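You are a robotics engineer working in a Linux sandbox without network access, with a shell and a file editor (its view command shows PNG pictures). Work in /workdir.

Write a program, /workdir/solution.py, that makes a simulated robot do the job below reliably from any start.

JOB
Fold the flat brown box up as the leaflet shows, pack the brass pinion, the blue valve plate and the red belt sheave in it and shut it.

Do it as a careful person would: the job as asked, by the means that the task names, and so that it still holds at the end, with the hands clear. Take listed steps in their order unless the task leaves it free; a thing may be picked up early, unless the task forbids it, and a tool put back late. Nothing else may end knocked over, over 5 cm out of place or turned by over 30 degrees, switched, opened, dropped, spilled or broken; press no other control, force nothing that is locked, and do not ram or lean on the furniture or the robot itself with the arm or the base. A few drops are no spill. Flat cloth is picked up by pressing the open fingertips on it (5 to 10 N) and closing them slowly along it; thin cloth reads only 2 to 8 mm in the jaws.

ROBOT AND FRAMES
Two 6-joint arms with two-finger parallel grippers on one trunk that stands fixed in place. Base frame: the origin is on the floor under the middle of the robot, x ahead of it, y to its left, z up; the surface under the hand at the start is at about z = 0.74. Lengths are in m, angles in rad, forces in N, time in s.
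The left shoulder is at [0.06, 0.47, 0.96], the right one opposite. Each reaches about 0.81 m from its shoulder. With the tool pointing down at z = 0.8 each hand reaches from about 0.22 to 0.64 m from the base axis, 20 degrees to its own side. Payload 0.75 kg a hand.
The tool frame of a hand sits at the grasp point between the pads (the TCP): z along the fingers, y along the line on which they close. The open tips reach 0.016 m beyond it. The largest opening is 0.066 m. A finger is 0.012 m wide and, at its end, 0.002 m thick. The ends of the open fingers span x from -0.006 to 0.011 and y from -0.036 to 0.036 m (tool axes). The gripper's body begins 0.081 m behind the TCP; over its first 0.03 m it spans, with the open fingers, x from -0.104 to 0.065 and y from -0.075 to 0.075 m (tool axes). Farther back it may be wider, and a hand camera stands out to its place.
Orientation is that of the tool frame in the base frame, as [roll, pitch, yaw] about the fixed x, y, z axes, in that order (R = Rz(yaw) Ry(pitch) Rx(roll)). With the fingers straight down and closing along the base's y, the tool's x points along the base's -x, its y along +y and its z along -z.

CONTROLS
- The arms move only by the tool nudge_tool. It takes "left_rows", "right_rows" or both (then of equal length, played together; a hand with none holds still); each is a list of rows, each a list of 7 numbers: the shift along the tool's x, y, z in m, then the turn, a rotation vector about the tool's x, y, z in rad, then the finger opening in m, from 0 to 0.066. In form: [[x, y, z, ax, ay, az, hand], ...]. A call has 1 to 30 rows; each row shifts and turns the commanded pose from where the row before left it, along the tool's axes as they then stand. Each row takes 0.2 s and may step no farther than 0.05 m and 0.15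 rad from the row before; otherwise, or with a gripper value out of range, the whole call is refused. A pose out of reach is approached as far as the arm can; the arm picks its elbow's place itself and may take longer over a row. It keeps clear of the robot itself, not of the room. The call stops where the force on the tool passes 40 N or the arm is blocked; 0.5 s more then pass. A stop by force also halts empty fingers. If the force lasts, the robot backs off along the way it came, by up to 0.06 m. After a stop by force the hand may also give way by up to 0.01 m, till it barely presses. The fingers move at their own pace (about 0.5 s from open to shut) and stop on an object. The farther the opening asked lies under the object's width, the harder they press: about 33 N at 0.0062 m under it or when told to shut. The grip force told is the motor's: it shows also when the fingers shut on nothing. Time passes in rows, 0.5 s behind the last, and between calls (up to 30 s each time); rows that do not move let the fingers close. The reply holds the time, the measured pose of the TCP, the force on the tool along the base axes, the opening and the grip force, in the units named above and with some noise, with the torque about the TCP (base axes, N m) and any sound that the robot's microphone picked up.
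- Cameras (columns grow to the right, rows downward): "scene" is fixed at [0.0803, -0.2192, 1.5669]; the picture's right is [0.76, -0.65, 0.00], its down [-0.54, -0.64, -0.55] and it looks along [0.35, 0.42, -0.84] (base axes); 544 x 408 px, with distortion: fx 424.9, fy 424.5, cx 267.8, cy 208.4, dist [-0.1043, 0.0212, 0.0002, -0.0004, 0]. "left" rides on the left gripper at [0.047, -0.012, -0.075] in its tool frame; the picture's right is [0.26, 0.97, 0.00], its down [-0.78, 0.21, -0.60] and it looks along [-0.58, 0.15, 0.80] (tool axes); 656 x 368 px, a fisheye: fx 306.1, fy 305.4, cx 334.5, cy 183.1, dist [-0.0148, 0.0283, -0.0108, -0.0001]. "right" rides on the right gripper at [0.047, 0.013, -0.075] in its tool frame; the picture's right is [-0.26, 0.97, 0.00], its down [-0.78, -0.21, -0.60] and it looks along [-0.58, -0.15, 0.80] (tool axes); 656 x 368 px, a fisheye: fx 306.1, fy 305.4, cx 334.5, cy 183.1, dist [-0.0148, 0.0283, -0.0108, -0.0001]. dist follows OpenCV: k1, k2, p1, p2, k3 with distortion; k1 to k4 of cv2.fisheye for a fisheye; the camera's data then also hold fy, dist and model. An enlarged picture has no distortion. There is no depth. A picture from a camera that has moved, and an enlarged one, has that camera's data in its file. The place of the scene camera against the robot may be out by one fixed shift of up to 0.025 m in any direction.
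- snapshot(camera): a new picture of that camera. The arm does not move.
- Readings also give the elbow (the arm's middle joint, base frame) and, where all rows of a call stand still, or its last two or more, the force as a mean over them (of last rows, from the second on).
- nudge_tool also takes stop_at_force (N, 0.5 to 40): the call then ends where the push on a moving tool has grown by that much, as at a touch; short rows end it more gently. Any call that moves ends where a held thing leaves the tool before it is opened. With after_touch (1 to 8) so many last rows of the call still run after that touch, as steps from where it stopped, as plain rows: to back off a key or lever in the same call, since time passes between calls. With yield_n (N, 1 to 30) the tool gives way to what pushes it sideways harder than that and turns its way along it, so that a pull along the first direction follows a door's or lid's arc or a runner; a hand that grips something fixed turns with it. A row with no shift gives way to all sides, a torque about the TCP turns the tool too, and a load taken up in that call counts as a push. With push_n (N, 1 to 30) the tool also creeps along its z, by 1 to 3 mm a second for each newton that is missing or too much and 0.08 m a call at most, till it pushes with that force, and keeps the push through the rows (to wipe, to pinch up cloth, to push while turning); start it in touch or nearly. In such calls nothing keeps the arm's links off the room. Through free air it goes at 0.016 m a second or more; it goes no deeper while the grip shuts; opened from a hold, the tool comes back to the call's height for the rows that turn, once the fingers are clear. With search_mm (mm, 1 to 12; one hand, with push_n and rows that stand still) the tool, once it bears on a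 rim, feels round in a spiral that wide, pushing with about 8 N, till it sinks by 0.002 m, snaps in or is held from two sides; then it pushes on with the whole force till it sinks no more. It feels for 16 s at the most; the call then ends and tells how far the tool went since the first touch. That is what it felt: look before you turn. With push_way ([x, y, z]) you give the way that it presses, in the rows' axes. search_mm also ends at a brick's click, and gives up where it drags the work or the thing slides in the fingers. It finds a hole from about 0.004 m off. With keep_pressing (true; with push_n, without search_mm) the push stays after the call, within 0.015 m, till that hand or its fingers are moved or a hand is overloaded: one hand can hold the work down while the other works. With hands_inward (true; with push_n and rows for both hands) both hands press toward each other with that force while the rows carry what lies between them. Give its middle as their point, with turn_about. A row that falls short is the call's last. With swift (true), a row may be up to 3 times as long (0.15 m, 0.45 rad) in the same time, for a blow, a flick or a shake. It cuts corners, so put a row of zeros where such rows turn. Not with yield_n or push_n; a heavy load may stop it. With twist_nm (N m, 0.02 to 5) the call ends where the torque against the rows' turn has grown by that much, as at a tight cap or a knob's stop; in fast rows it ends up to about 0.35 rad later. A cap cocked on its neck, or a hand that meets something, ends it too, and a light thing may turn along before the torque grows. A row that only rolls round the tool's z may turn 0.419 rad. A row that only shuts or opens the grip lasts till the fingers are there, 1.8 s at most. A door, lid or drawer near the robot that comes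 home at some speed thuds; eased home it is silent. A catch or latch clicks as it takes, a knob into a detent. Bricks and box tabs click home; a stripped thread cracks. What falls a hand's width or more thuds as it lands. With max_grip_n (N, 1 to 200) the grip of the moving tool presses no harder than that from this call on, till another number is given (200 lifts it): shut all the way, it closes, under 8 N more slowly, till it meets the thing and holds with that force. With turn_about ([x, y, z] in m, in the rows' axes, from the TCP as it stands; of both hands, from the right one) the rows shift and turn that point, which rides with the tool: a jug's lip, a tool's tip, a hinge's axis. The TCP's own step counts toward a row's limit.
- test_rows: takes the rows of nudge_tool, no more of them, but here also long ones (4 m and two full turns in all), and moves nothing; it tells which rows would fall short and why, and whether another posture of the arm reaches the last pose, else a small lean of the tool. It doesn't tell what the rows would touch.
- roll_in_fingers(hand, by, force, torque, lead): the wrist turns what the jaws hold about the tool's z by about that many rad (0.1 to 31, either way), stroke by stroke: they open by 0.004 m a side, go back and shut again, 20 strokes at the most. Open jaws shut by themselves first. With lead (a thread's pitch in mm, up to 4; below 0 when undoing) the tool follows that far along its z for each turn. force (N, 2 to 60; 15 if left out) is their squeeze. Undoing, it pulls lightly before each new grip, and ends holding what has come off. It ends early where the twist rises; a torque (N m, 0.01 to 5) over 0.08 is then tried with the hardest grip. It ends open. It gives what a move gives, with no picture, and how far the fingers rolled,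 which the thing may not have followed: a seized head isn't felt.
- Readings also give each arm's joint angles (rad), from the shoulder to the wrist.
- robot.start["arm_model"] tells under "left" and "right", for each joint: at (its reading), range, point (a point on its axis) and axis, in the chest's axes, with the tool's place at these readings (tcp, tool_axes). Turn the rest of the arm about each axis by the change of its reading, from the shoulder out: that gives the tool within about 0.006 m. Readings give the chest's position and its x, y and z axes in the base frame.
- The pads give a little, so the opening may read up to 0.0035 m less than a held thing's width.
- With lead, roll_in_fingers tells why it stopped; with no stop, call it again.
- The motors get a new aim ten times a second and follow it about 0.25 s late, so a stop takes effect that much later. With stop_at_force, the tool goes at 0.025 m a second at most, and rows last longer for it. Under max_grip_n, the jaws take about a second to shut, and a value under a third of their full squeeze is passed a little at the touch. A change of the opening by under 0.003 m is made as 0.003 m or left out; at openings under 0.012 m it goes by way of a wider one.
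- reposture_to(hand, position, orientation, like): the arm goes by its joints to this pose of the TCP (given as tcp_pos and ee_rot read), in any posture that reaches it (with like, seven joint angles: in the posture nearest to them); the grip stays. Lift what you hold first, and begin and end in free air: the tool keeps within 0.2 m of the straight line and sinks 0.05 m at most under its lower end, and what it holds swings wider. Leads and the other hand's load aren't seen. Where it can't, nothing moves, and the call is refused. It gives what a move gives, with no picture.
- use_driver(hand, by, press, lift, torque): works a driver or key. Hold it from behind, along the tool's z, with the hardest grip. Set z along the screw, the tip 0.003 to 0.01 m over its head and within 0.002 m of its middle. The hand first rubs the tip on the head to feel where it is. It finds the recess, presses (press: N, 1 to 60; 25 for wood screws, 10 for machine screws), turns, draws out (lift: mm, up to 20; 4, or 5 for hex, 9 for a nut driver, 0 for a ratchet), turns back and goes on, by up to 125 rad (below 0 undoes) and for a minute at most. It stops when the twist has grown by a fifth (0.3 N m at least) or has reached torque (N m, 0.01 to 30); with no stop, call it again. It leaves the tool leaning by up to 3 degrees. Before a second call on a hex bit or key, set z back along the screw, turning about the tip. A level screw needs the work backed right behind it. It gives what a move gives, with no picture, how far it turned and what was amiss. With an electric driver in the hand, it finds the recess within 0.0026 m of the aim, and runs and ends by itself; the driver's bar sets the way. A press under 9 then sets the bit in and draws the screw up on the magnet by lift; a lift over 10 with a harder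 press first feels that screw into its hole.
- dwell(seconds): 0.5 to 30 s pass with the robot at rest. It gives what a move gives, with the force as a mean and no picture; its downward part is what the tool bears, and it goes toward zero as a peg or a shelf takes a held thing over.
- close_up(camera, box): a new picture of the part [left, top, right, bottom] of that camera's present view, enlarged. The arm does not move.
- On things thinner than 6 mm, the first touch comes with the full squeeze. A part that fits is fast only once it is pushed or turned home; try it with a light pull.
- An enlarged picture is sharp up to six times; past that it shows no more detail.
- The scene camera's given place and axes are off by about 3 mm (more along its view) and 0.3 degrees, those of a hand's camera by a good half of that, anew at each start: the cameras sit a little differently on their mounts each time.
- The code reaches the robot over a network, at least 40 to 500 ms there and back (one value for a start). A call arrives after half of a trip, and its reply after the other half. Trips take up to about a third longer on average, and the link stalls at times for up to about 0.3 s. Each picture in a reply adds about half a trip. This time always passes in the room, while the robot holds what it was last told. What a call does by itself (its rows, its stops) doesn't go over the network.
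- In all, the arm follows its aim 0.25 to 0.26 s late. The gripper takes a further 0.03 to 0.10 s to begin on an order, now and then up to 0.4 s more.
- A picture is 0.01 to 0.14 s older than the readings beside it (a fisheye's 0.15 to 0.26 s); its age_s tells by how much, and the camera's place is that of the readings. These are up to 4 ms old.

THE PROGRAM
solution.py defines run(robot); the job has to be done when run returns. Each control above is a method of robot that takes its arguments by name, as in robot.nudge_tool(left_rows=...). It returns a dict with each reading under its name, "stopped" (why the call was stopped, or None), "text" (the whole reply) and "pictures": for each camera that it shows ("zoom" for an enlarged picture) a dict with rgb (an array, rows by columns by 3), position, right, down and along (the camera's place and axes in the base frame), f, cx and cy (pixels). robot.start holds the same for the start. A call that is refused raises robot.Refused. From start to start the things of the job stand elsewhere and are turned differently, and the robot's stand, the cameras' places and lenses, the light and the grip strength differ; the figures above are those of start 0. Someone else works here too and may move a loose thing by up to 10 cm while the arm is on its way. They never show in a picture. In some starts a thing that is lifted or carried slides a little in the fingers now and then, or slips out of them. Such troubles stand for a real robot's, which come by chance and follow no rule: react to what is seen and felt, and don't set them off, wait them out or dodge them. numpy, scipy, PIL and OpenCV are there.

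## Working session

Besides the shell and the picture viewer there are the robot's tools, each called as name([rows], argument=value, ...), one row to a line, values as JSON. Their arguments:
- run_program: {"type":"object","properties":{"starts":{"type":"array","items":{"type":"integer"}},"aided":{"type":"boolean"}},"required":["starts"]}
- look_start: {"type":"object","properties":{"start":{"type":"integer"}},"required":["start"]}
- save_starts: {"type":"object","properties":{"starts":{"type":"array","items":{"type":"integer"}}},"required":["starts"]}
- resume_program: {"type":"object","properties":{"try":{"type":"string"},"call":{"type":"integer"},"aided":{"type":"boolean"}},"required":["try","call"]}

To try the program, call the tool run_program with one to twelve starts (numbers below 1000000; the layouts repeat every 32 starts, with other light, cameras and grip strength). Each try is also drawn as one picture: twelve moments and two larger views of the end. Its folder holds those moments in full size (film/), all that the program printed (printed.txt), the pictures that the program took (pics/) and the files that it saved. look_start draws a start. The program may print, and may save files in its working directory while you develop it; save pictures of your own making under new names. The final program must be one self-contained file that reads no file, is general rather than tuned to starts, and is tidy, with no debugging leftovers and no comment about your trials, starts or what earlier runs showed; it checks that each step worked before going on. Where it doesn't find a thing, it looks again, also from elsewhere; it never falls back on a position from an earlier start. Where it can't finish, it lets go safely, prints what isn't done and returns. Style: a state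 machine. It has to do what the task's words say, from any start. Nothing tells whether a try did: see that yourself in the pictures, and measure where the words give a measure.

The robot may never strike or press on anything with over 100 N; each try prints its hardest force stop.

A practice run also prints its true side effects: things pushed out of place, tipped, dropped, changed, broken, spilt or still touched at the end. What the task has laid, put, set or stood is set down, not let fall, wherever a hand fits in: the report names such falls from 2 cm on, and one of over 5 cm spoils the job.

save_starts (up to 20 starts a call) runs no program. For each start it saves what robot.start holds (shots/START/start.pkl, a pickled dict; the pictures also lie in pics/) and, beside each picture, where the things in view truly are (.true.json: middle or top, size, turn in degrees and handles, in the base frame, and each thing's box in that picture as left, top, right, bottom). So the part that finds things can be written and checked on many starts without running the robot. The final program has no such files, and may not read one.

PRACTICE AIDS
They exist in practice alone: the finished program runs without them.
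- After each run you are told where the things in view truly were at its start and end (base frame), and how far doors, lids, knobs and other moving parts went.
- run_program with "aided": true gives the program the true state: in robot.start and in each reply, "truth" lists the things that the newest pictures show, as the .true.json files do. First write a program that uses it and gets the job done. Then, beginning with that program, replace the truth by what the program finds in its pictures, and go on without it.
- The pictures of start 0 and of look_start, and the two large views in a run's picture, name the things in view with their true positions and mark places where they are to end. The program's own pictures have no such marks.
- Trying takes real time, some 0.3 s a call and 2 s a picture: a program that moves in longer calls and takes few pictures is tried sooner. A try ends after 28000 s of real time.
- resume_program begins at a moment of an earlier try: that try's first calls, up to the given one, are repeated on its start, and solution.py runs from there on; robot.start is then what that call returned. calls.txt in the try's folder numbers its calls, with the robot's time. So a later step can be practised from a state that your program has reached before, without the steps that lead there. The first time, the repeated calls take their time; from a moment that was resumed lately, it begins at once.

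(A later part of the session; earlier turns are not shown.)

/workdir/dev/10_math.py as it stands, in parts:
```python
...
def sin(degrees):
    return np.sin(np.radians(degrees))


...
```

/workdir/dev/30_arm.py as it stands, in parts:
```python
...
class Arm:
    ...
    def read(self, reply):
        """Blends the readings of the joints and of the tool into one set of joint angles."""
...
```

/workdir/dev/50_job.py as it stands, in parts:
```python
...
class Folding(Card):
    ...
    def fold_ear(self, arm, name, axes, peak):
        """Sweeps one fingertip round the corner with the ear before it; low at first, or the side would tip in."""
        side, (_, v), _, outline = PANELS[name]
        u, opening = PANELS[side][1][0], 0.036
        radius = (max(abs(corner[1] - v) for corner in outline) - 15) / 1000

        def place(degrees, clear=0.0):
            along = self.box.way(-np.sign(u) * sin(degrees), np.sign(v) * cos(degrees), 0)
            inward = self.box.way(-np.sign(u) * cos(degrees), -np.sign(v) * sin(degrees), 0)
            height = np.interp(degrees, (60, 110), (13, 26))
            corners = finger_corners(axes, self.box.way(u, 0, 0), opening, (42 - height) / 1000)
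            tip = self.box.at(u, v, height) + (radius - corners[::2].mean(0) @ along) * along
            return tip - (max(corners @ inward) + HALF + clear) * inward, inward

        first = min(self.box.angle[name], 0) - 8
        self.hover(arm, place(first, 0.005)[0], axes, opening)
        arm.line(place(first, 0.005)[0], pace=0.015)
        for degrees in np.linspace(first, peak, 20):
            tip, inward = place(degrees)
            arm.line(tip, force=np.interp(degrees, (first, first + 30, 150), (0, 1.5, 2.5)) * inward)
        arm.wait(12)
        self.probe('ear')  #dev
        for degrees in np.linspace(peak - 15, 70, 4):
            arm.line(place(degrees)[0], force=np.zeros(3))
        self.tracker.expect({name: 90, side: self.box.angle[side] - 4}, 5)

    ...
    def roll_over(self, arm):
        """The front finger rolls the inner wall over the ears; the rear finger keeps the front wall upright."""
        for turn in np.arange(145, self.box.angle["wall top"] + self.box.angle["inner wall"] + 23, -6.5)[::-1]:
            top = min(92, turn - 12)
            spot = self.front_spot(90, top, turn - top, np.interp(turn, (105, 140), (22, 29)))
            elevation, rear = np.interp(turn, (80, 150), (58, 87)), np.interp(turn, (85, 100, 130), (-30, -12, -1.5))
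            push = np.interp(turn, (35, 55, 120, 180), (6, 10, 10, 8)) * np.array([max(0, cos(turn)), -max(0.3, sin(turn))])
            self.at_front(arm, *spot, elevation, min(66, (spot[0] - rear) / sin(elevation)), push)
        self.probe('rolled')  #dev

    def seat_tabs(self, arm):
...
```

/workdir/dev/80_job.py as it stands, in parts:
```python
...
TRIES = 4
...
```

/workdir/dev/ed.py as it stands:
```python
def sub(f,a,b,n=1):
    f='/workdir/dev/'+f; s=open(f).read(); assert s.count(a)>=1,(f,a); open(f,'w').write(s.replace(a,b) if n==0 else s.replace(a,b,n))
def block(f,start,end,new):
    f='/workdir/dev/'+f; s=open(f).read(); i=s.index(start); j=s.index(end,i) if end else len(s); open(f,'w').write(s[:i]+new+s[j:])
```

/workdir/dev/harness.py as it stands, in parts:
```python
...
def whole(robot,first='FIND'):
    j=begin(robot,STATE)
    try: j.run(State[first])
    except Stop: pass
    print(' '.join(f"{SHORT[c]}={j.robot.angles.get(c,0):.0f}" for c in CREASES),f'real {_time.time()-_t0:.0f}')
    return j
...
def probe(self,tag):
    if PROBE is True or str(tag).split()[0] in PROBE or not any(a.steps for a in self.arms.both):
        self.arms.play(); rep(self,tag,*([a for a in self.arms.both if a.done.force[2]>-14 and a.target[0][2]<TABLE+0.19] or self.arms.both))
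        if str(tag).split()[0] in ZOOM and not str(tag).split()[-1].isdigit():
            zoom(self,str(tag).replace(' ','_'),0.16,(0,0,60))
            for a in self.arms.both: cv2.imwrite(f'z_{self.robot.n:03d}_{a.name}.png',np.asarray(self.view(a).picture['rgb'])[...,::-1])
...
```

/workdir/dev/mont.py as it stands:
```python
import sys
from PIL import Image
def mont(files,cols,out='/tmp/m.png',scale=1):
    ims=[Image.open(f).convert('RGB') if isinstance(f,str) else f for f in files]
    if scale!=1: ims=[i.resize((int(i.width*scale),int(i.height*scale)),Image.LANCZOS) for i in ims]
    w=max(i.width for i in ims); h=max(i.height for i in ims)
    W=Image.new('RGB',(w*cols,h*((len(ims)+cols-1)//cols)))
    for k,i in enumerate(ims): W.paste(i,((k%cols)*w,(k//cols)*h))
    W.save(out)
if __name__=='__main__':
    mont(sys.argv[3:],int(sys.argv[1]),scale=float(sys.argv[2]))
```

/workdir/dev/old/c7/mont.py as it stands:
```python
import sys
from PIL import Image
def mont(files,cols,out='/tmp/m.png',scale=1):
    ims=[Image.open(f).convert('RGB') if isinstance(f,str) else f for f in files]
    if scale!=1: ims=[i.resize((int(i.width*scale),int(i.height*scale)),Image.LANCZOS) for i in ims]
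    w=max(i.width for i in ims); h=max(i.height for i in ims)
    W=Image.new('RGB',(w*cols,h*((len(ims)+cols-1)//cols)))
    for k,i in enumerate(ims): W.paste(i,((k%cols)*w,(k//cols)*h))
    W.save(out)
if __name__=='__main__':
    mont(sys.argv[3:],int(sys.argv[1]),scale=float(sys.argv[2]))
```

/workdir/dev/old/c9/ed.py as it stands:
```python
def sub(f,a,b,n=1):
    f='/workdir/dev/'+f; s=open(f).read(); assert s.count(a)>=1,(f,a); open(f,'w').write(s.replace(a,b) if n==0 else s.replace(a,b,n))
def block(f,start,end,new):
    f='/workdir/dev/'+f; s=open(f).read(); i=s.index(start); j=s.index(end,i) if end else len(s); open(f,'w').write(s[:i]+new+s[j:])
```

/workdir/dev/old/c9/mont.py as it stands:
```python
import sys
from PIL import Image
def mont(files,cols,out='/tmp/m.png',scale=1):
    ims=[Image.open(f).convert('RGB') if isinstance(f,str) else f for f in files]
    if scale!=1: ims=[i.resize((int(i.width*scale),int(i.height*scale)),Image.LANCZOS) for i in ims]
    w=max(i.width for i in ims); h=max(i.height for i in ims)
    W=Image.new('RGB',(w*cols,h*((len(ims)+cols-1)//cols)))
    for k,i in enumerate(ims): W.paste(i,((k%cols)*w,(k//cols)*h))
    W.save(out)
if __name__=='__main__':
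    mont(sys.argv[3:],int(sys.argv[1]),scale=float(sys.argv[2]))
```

```bash
cd /workdir && for r in runs/096_* runs/093_*; do echo "${r#runs/}: $(awk '/## call.*FRONT_EARS/{f=1} /## call.*BACK_WALL/{f=0} f' $r/log.txt | grep -v "^##" | head -14 | sed -E 's/^look.*@\[[^]]*\](-?[0-9]+)/y\1/; s/ @=[^ ]* [^ ]*//; s/\| r .* g/g/; s/ .BE=[^ ]*//g; s/\([0-9]+\)//g; s/HEARD.*/CLICK/; s/ +/ /g; s/(FE=9.)\/[0-9]+/\1/g; s/ (.S=[0-9]+)\/[0-9]+/ \1/g' | tr '\n' ';' | sed 's/^[^;]*;[^;]*;//' | cut -c1-260)"; done
```

```text
096_start32: y5 fS=76 fFE=87/66 nFE=92;y5 fFE=87/90 nFE=92;y5 fS=92 nS=88;y5 WT=10/22 IW=17/3; CLICK; seated nS=89 fFE=90 nFE=90 FW=90 WT=81 IW=100 g8.4; pushed g16.3;y5 fFE=90 nFE=90 FW=89/89 WT=80/81 IW=99/91; pressed WT=84 IW=95 g0.0;
096_start33: y3 fS=77 fFE=92;y3;y3 fS=92 nS=90;y3 WT=15/17 IW=2/1; seated nS=90 fFE=90 nFE=90 FW=90 WT=70 IW=109 g9.1; CLICK; pushed WT=79 IW=100 g16.4;y3 fFE=90 FW=90/89 WT=79/79 IW=100/91; pressed WT=84 IW=96 g0.0;
096_start34: y2 fS=78 fFE=90;y2;y2 fS=92 nS=90;y2 FW=1/2 WT=19/14; HALT stopped in row 19 (right hand): the held [('left', [1.0, 0.0, 4.0], 0.0), ('right', [0.0, 1.0, 1.0], 25.5)]; seated nS=91 fFE=90 nFE=90 FW=90 WT=70 IW=105 g10.5; CLICK; pushed WT=80 IW=99 g16.3;y2 fFE=
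096_start36: y0 fS=75 fFE=89/88;y0 nFE=91;y0 fS=90 nS=89;y0 WT=9/6;y0 FW=4/3 WT=10/10 IW=2/-1; CLICK; seated fS=91 nS=90 fFE=90 nFE=90 FW=90 WT=80 IW=100 g8.7; pushed g16.2;y0 FW=89/88 WT=80/81 IW=99/91; pressed WT=88 IW=91 g0.0;
096_start38: y4 fS=79 fFE=38/35 nFE=93;y4 fFE=38/90 nFE=93;y4 fS=91 nS=90;y4 WT=6/21 IW=19/3; seated fS=88 nS=90 fFE=90 nFE=90 FW=91 WT=59 IW=121 g8.1; pushed WT=50 IW=116 g17.4; pushed WT=52 IW=118 g14.6; pushed g16.7;y5 fS=88 fFE=86/90 nFE=90 FW=52/50 WT=33/45 IW=71/57;!
096_start43: y2 fS=73 fFE=86/52;y2 fFE=86/90;y2 fS=90 nS=88;y2 WT=16/13; CLICK; seated nS=89 fFE=90 nFE=90 FW=90 WT=80 IW=100 g8.6; pushed g16.3;y2 fFE=90 FW=89/89 WT=80/81 IW=99/91; pressed WT=85 IW=94 g0.0;
096_start44: y3 fS=75 fFE=88/50;y3 fFE=88/90;y3 fS=90 nS=90;y3 WT=15/15; HALT stopped in row 20 (right hand): the held [('left', [-2.0, 0.0, 2.0], 0.0), ('right', [-2.0, -4.0, 2.0], 20.7)]; seated nS=91 fFE=90 nFE=90 FW=90 WT=70 IW=109 g9.2; CLICK; pushed WT=79 IW=100 g15.
096_start46: y0 fS=77 fFE=92;y0 nFE=91;y0 fS=92 nS=89;y0 WT=14/13; HALT stopped in row 19 (right hand): the held [('left', [-1.0, 2.0, 5.0], 0.0), ('right', [6.0, 7.0, 2.0], 23.4)]; seated fS=92 nS=90 fFE=90 nFE=90 FW=89 WT=96 IW=62 g18.2; seated WT=76 IW=93 g14.2; seated 
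096_start47: y1 fS=76 fFE=86/60 nFE=93;y1 fFE=86/90 nFE=93;y1 fS=91 nS=90;y1 WT=11/8; HALT stopped in row 20 (right hand): the held [('left', [2.0, -1.0, 2.0], 0.0), ('right', [-4.0, -6.0, 1.0], 23.4)]; seated nS=90 fFE=90 nFE=90 FW=90 WT=70 IW=109 g9.3; CLICK; pushed WT=7
093_start0: y3 fS=77 fFE=92 nFE=91;y3 nFE=91;y3 fS=92 nS=89;y3 WT=18/17; CLICK; seated nS=89 fFE=90 nFE=90 FW=90 WT=80 IW=100 g8.4; pushed g16.2;y3 fFE=90 FW=90/89 WT=80/80 IW=99/91; pressed WT=87 IW=92 g0.0;
093_start1: y3 fS=77 fFE=92;y4;y4 fS=91 nS=90;y3 WT=14/13; HALT stopped in row 20 (right hand): the held [('left', [-1.0, 2.0, 4.0], 0.0), ('right', [3.0, 4.0, 1.0], 23.8)]; seated nS=90 fFE=90 nFE=90 FW=90 WT=70 IW=109 g9.4; CLICK; pushed WT=79 IW=100 g16.3;y4 fFE=90 FW=
093_start10: y-1 fS=77 fFE=90;y0 nFE=92;y0 fS=92 nS=90;y0 WT=14/10; HALT stopped in row 20 (right hand): the held [('left', [-0.0, 1.0, 0.0], 0.0), ('right', [-1.0, -2.0, 1.0], 24.6)]; seated nS=91 fFE=90 nFE=90 FW=89 WT=92 IW=68 g18.6; CLICK; seated WT=80 IW=100 g8.7; pus
093_start13: y1 fS=74 fFE=90;y1;y1 fS=88 nS=89;y1 WT=12/13; HALT stopped in row 20 (right hand): the held [('left', [1.0, 1.0, 4.0], 0.0), ('right', [1.0, 2.0, 1.0], 23.2)]; CLICK; seated fS=89 nS=89 fFE=90 nFE=90 FW=90 WT=81 IW=100 g8.5; pushed IW=98 g16.1;y1 FW=89/89 WT=
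093_start3: y1 fS=74 fFE=91 nFE=92;y1;y1 fS=89 nS=88;y1 WT=14/12; seated fS=90 nS=89 fFE=90 nFE=90 FW=90 WT=70 IW=108 g9.7; CLICK; pushed WT=79 IW=100 g16.3;y1 nFE=90 FW=90/89 WT=79/80 IW=100/91; pressed WT=89 IW=90 g0.0;
093_start5: y2 fS=77 fFE=92;y2 nFE=92;y2 fS=92 nS=89 fFE=90;y2 WT=10/11 IW=2/2; HALT stopped in row 20 (right hand): the held [('left', [1.0, 0.0, 4.0], 0.0), ('right', [-4.0, -4.0, 2.0], 23.6)]; seated nS=90 fFE=90 nFE=90 FW=89 WT=73 IW=98 g12.8; seated WT=80 IW=100 g8.6
093_start7: y0 fS=73 fFE=90;y1;y1 fS=87 nS=88;y1 WT=11/11; seated fS=88 nS=88 fFE=90 nFE=90 FW=90 WT=70 IW=109 g9.1; CLICK; pushed WT=79 IW=100 g16.1;y1 nFE=90 FW=90/89 WT=79/79 IW=100/91; pressed WT=82 IW=97 g0.0;
093_start8: y6 fS=76 fFE=87/82;y6 fFE=86/89;y6 fS=90 nS=89;y6 WT=12/11; HALT stopped in row 21 (right hand): the held [('left', [-2.0, 2.0, 2.0], 0.0), ('right', [4.0, 5.0, 2.0], 23.2)]; seated nS=90 fFE=90 nFE=90 FW=90 WT=70 IW=108 g9.7; CLICK; pushed WT=79 IW=100 g16.5;
093_start9: y1 fS=75 fFE=88/61;y1 fFE=87/89;y1 fS=91 nS=88;y1 WT=9/9; HALT stopped in row 20 (right hand): the held [('left', [-0.0, 2.0, 2.0], 0.0), ('right', [6.0, 8.0, 3.0], 23.9)]; seated nS=89 fFE=90 nFE=90 FW=90 WT=70 IW=109 g9.2; CLICK; pushed WT=79 IW=100 g16.1;y2
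```

```bash
cd /workdir && python3 dev/mont.py 1 0.75 runs/096_start38/d_133.jpg runs/096_start38/d_138.jpg runs/096_start38/d_152.jpg runs/096_start38/d_162.jpg
```

```text
(no output)
```

View /tmp/m.png

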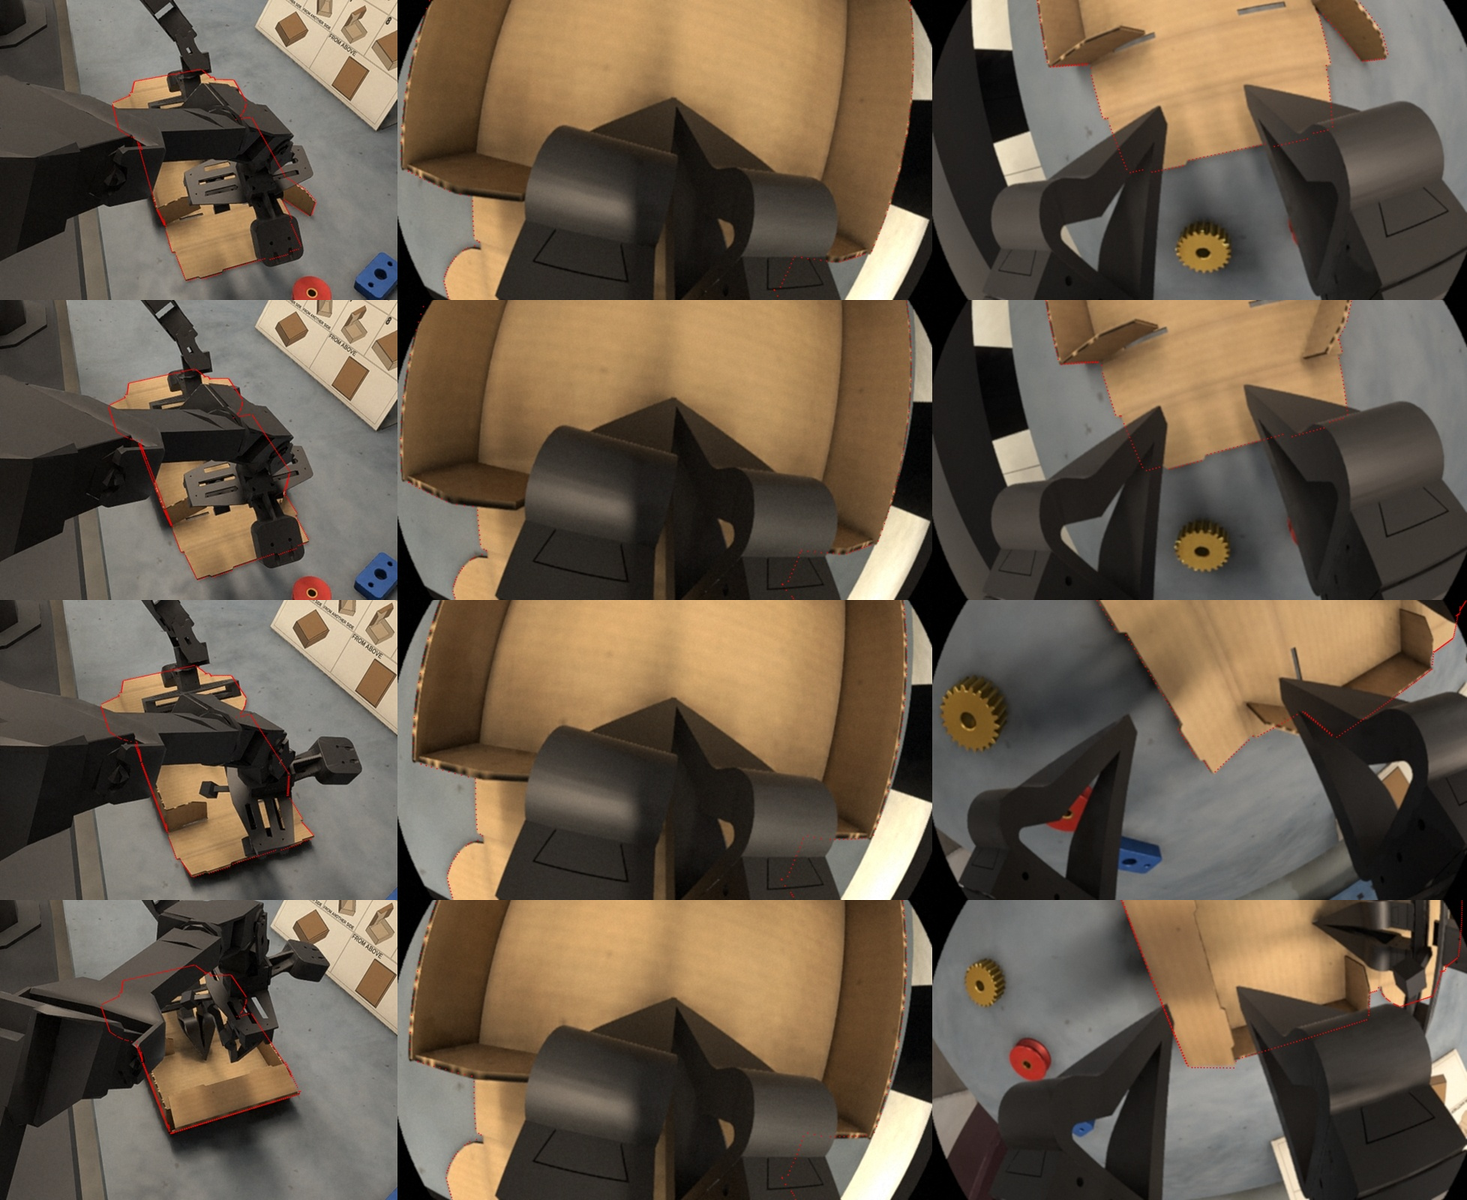

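```bash
cd /workdir && python3 - <<'E'
exec(open('dev/ed.py').read())
sub('50_job.py','''(0, 1.5, 2.5)) * inward)
''','''(0, 1.5, 2.5)) * inward)
            if 'far front' in name and degrees > 35: self.probe(f'e {degrees:.0f}')  #dev
''')
sub('50_job.py','''min(66, (spot[0] - rear) / sin(elevation)), push)
''','''min(66, (spot[0] - rear) / sin(elevation)), push)
            if len(arm.steps) > 2: self.probe(f'ro {turn:.0f}')  #dev
''')
E
dev/mk runs/096_start38/state_123_FRONT_EARS.pkl <<'E'
PROBE=['e','ear','lifted','kinked','upright','ro','rolled']; TRIES=1; STOP='BACK_WALL'
def run(robot): whole(robot,'FRONT_EARS')
E
```

```text
(no output)
```

resume_program(try="096_start38", call=123, aided=true)

```text
start 38: the program ran to its end; ended at 317 s after 59 calls; force stops 0; side effects: sb box is still touched; picture: runs/097_start38/film.png
truly, at the start (base frame, m): flat brown box middle [0.382, 0.317, 0.741], turned 2.0 degrees; brass pinion middle [0.418, 0.002, 0.749], turned 59.0 degrees; flat brown box inside top [0.382, 0.319, 0.743], turned 2.0 degrees; blue valve plate middle [0.515, 0.026, 0.749], turned 59.0 degrees; red belt sheave middle [0.465, -0.183, 0.749], turned -172.0 degrees; flat brown box back wall middle [0.379, 0.417, 0.741], turned to -0.0 degrees (shut 90.0, open 0.0); flat brown box right side middle [0.497, 0.321, 0.741], turned to 0.0 degrees (shut 90.0, open 0.0); flat brown box left side middle [0.268, 0.313, 0.741], turned to 0.0 degrees (shut 90.0, open 0.0); flat brown box front wall middle [0.386, 0.218, 0.741], turned to -0.0 degrees (shut 90.0, open 0.0); flat brown box right back ear middle [0.493, 0.42, 0.741], turned to 0.0 degrees (shut 90.0, open 0.0); flat brown box left back ear middle [0.265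, 0.412, 0.741], turned to 0.0 degrees (shut 90.0, open 0.0); flat brown box wall top middle [0.387, 0.192, 0.741], turned to -0.0 degrees (shut 90.0, open 0.0); flat brown box right front ear middle [0.5, 0.22, 0.741], turned to -0.0 degrees (shut 90.0, open 0.0); flat brown box lid middle [0.376, 0.511, 0.741], turned to 0.0 degrees (shut 90.0, open 0.0); flat brown box left front ear middle [0.272, 0.212, 0.741], turned to -0.0 degrees (shut 90.0, open 0.0); flat brown box inner wall middle [0.388, 0.167, 0.741], turned to 0.0 degrees (shut 90.0, open 0.0)
truly, at the end (base frame, m): flat brown box middle [0.383, 0.053, 0.741], turned 1.0 degrees; brass pinion middle [0.353, -0.233, 0.749], turned 46.0 degrees; flat brown box inside top [0.383, 0.054, 0.743], turned 1.0 degrees; blue valve plate middle [0.555, -0.23, 0.749], turned 27.0 degrees; red belt sheave middle [0.455, -0.228, 0.749], turned -176.0 degrees; flat brown box wall top middle [0.384, -0.021, 0.787], turned to 87.6 degrees (shut 90.0, open 0.0); flat brown box back wall middle [0.381, 0.152, 0.742], turned to 0.0 degrees (shut 90.0, open 0.0); flat brown box right back ear middle [0.447, 0.126, 0.763], turned to 92.9 degrees (shut 90.0, open 0.0); flat brown box left back ear middle [0.315, 0.124, 0.764], turned to 90.5 degrees (shut 90.0, open 0.0); flat brown box inner wall middle [0.384, -0.017, 0.765], turned to 91.5 degrees (shut 90.0, open 0.0); flat brown box front wall middle [0.384, -0.024, 0.764], turned to 89.4 degrees (shut 90.0, open 0.0); flat brown box right front ear middle [0.447, -0.02, 0.764], turned to 89.6 degrees (shut 90.0, open 0.0); flat brown box right side middle [0.474, 0.054, 0.764], turned to 91.0 degrees (shut 90.0, open 0.0); flat brown box left side middle [0.291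, 0.051, 0.764], turned to 90.7 degrees (shut 90.0, open 0.0); flat brown box lid middle [0.379, 0.246, 0.742], turned to -0.0 degrees (shut 90.0, open 0.0); flat brown box right lid wing middle [0.483, 0.251, 0.742], turned to 0.2 degrees (shut 90.0, open 0.0)
truly, parts that move: flat brown box back wall turns from 90 (shut) to 0 (open) degrees: -0 at the start, -0 to 0.1 on the way, 0 at the end; flat brown box right side turns from 90 (shut) to 0 (open) degrees: 0 at the start, 0 to 147.7 on the way, 91 at the end; flat brown box left side turns from 90 (shut) to 0 (open) degrees: 0 at the start, 0 to 150.4 on the way, 90.7 at the end; flat brown box front wall turns from 90 (shut) to 0 (open) degrees: -0 at the start, -0 to 90.7 on the way, 89.4 at the end; flat brown box right back ear turns from 90 (shut) to 0 (open) degrees: 0 at the start, -32.8 to 159.8 on the way, 92.9 at the end; flat brown box left back ear turns from 90 (shut) to 0 (open) degrees: 0 at the start, -43.1 to 162.7 on the way, 90.5 at the end; flat brown box wall top turns from 90 (shut) to 0 (open) degrees: -0 at the start, -0.1 to 97.1 on the way, 87.6 at the end; flat brown box right front ear turns from 90 (shut) to 0 (open) degrees: -0 at the start, -33.5 to 162.7 on the way, 89.6 at the end
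fS=91 nS=91 fFE=90 nFE=90 fBE=93 nBE=90 FW=89 WT=88 IW=92 BW=0 L=-0 fW=0 nW=0 FL=0 real 307
```

```bash
cd /workdir && sed -E 's/\| l [^|]*//' runs/097_start38/log.txt | cut -c1-150
```

```text
## call 123 FRONT_EARS real 180
look 128 [245, 94, 158] m0.00 t=218 d[1 1]-0 @[0.387, 0.021]1 nFE=-25/-24 fBE=93/92
   ear fS=82 nS=80 fFE=-33 nFE=167 fBE=93 nBE=91 @=[0.387, 0.021]1 | r [-61 -31 26] e[-11  3  0] F[5 5 -3] g36.0
look 134 [242, 93, 147] m0.00 t=232 d[0 0]-0 @[0.387, 0.021]1 nS=78/79 nFE=95/87(6)
   e 37 fS=92 nS=78 fFE=46 nFE=95 | r [46 -108  13] e[-5 3 0] F[7 4 -3] g36.0
   e 48 fFE=55 | r [40 -104  13] e[-3 3 0] F[6 3 -5] g36.0
   e 59 fFE=68 | r [34 -97 12] e[-4 5 -1] F[8 4 -5] g36.0
   e 70 fFE=79 | r [29 -89 15] e[-4 5 0] F[1 -1 -4] g36.0
   e 81 fFE=87 | r [27 -83 20] e[-3 3 2] F[0 -1 -5] g36.0
   e 92 fS=90 fFE=98 | r [27 -74 24] e[-1 3 2] F[-6 -7 3] g36.0
   e 103 fS=87 fFE=108 | r [27 -66 26] e[-1 3 2] F[-7 -6 2] g36.0
   e 114 fFE=117 | r [31 -59 28] e[1 2 2] F[-6 -7 2] g36.0
   e 126 fS=83 fFE=127 | r [36 -51 29] e[3 1 3] F[-6 -6 2] g36.0
   e 137 fFE=137 | r [42 -45 28] e[4 0 2] F[-7 -6 2] g36.0
   e 148 fS=81 fFE=145 | r [48 -40 29] e[4 -1 3] F[-8 -6 3] g36.0
   e 159 fS=77 fFE=155 | r [57 -36 28] e[7 -2 2] F[-8 -6 2] g36.0
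   e 170 fS=75 fFE=163 | r [64 -34 28] e[6 -3 2] F[-8 -5 2] g36.0
   ear  | r [64 -34 28] e[6 -3 2] F[-7 -5 2] g36.0
look 152 [205, 81, 116] m0.00 t=253 d[1 1]-0 @[0.387, 0.02]1 fS=75/76 fFE=93/90(6)
## call 152 FRONT_WALL real 232
look 156 [141, 86, 119] m0.00 t=260 d[1 1]0 @[0.382, 0.051]1 nFE=94/90
look 161 [341, 103, 147] m0.00 t=272 d[1 1]0 @[0.382, 0.052]1 fS=91/91 nS=90/86
   lifted fS=91 nS=90 fFE=92 FW=3 WT=10 IW=10 @=[0.382, 0.052]1 | r [ 1 -137  30] e[-4 2 0] F[-3 -18 -2] g66.0
   kinked FW=0 WT=39 IW=15 | r [ 2 -122  48] e[-3 0 -2] F[-7 -18 11] g66.0
look 167 [306, 103, 118] m0.00 t=283 d[1 1]0 @[0.382, 0.052]1 WT=16/15(3)
   upright FW=87 WT=35 IW=9 | r [-4 -85 56] e[-4 6 2] F[-5 -5 6] g66.0
   ro 54 FW=91 WT=46 IW=12 | r [-4 -77 48] e[-4 4 -1] F[-2 -7 6] g60.5
   ro 74 FW=89 WT=67 | r [-4 -74 37] e[-4 4 -3] F[-2 0 8] g63.9
   ro 93 FW=81 WT=93 IW=14 | r [-4 -76 31] e[-4 -4 -5] F[-7 -8 10] g54.9
   ro 112 nS=92 nFE=99 FW=83 IW=18 | r [-3 -66 34] e[-3 0 2] F[-7 -9 14] g38.7
   ro 132 FW=85 WT=76 IW=47 | r [-2 -64 32] e[-2 -1 6] F[-10 -13 18] g31.9
   HALT stopped in row 2 (right hand): the held  [('left', [-2.0, 2.0, 4.0], 0.0), ('right', [2.0, 2.0, -0.0], 25.1)]
   rolled nFE=92 FW=90 WT=97 | r [0 -65 21] e[0 0 -1] F[0 0 7] g25.1
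   seated fFE=90 nFE=90 WT=70 IW=107 | r [1 -72 18] e[1 1 8] F[-9 -13 13] g9.9
   HEARD 177 click, click
   pushed WT=80 IW=99 | r [0 -74  8] e[0 -1 -1] F[7 9 -4] g16.1
look 181 [196, 103, 130] m0.01 t=310 d[0 0]0 @[0.383, 0.053]1 fFE=90/86 nFE=90/91 FW=90/89 WT=80/80(5) IW=99/91(6)
   pressed WT=88 IW=92 | r [0 -70 81] e[0 1 1] F[0 0 -4] g0.0
## call 182 BACK_WALL real 307
!! fS=91 nS=91 fFE=90 nFE=90 fBE=93 nBE=90 FW=89 WT=88 IW=92 BW=0 L=-0 fW=0 nW=0 FL=0 real 307
```

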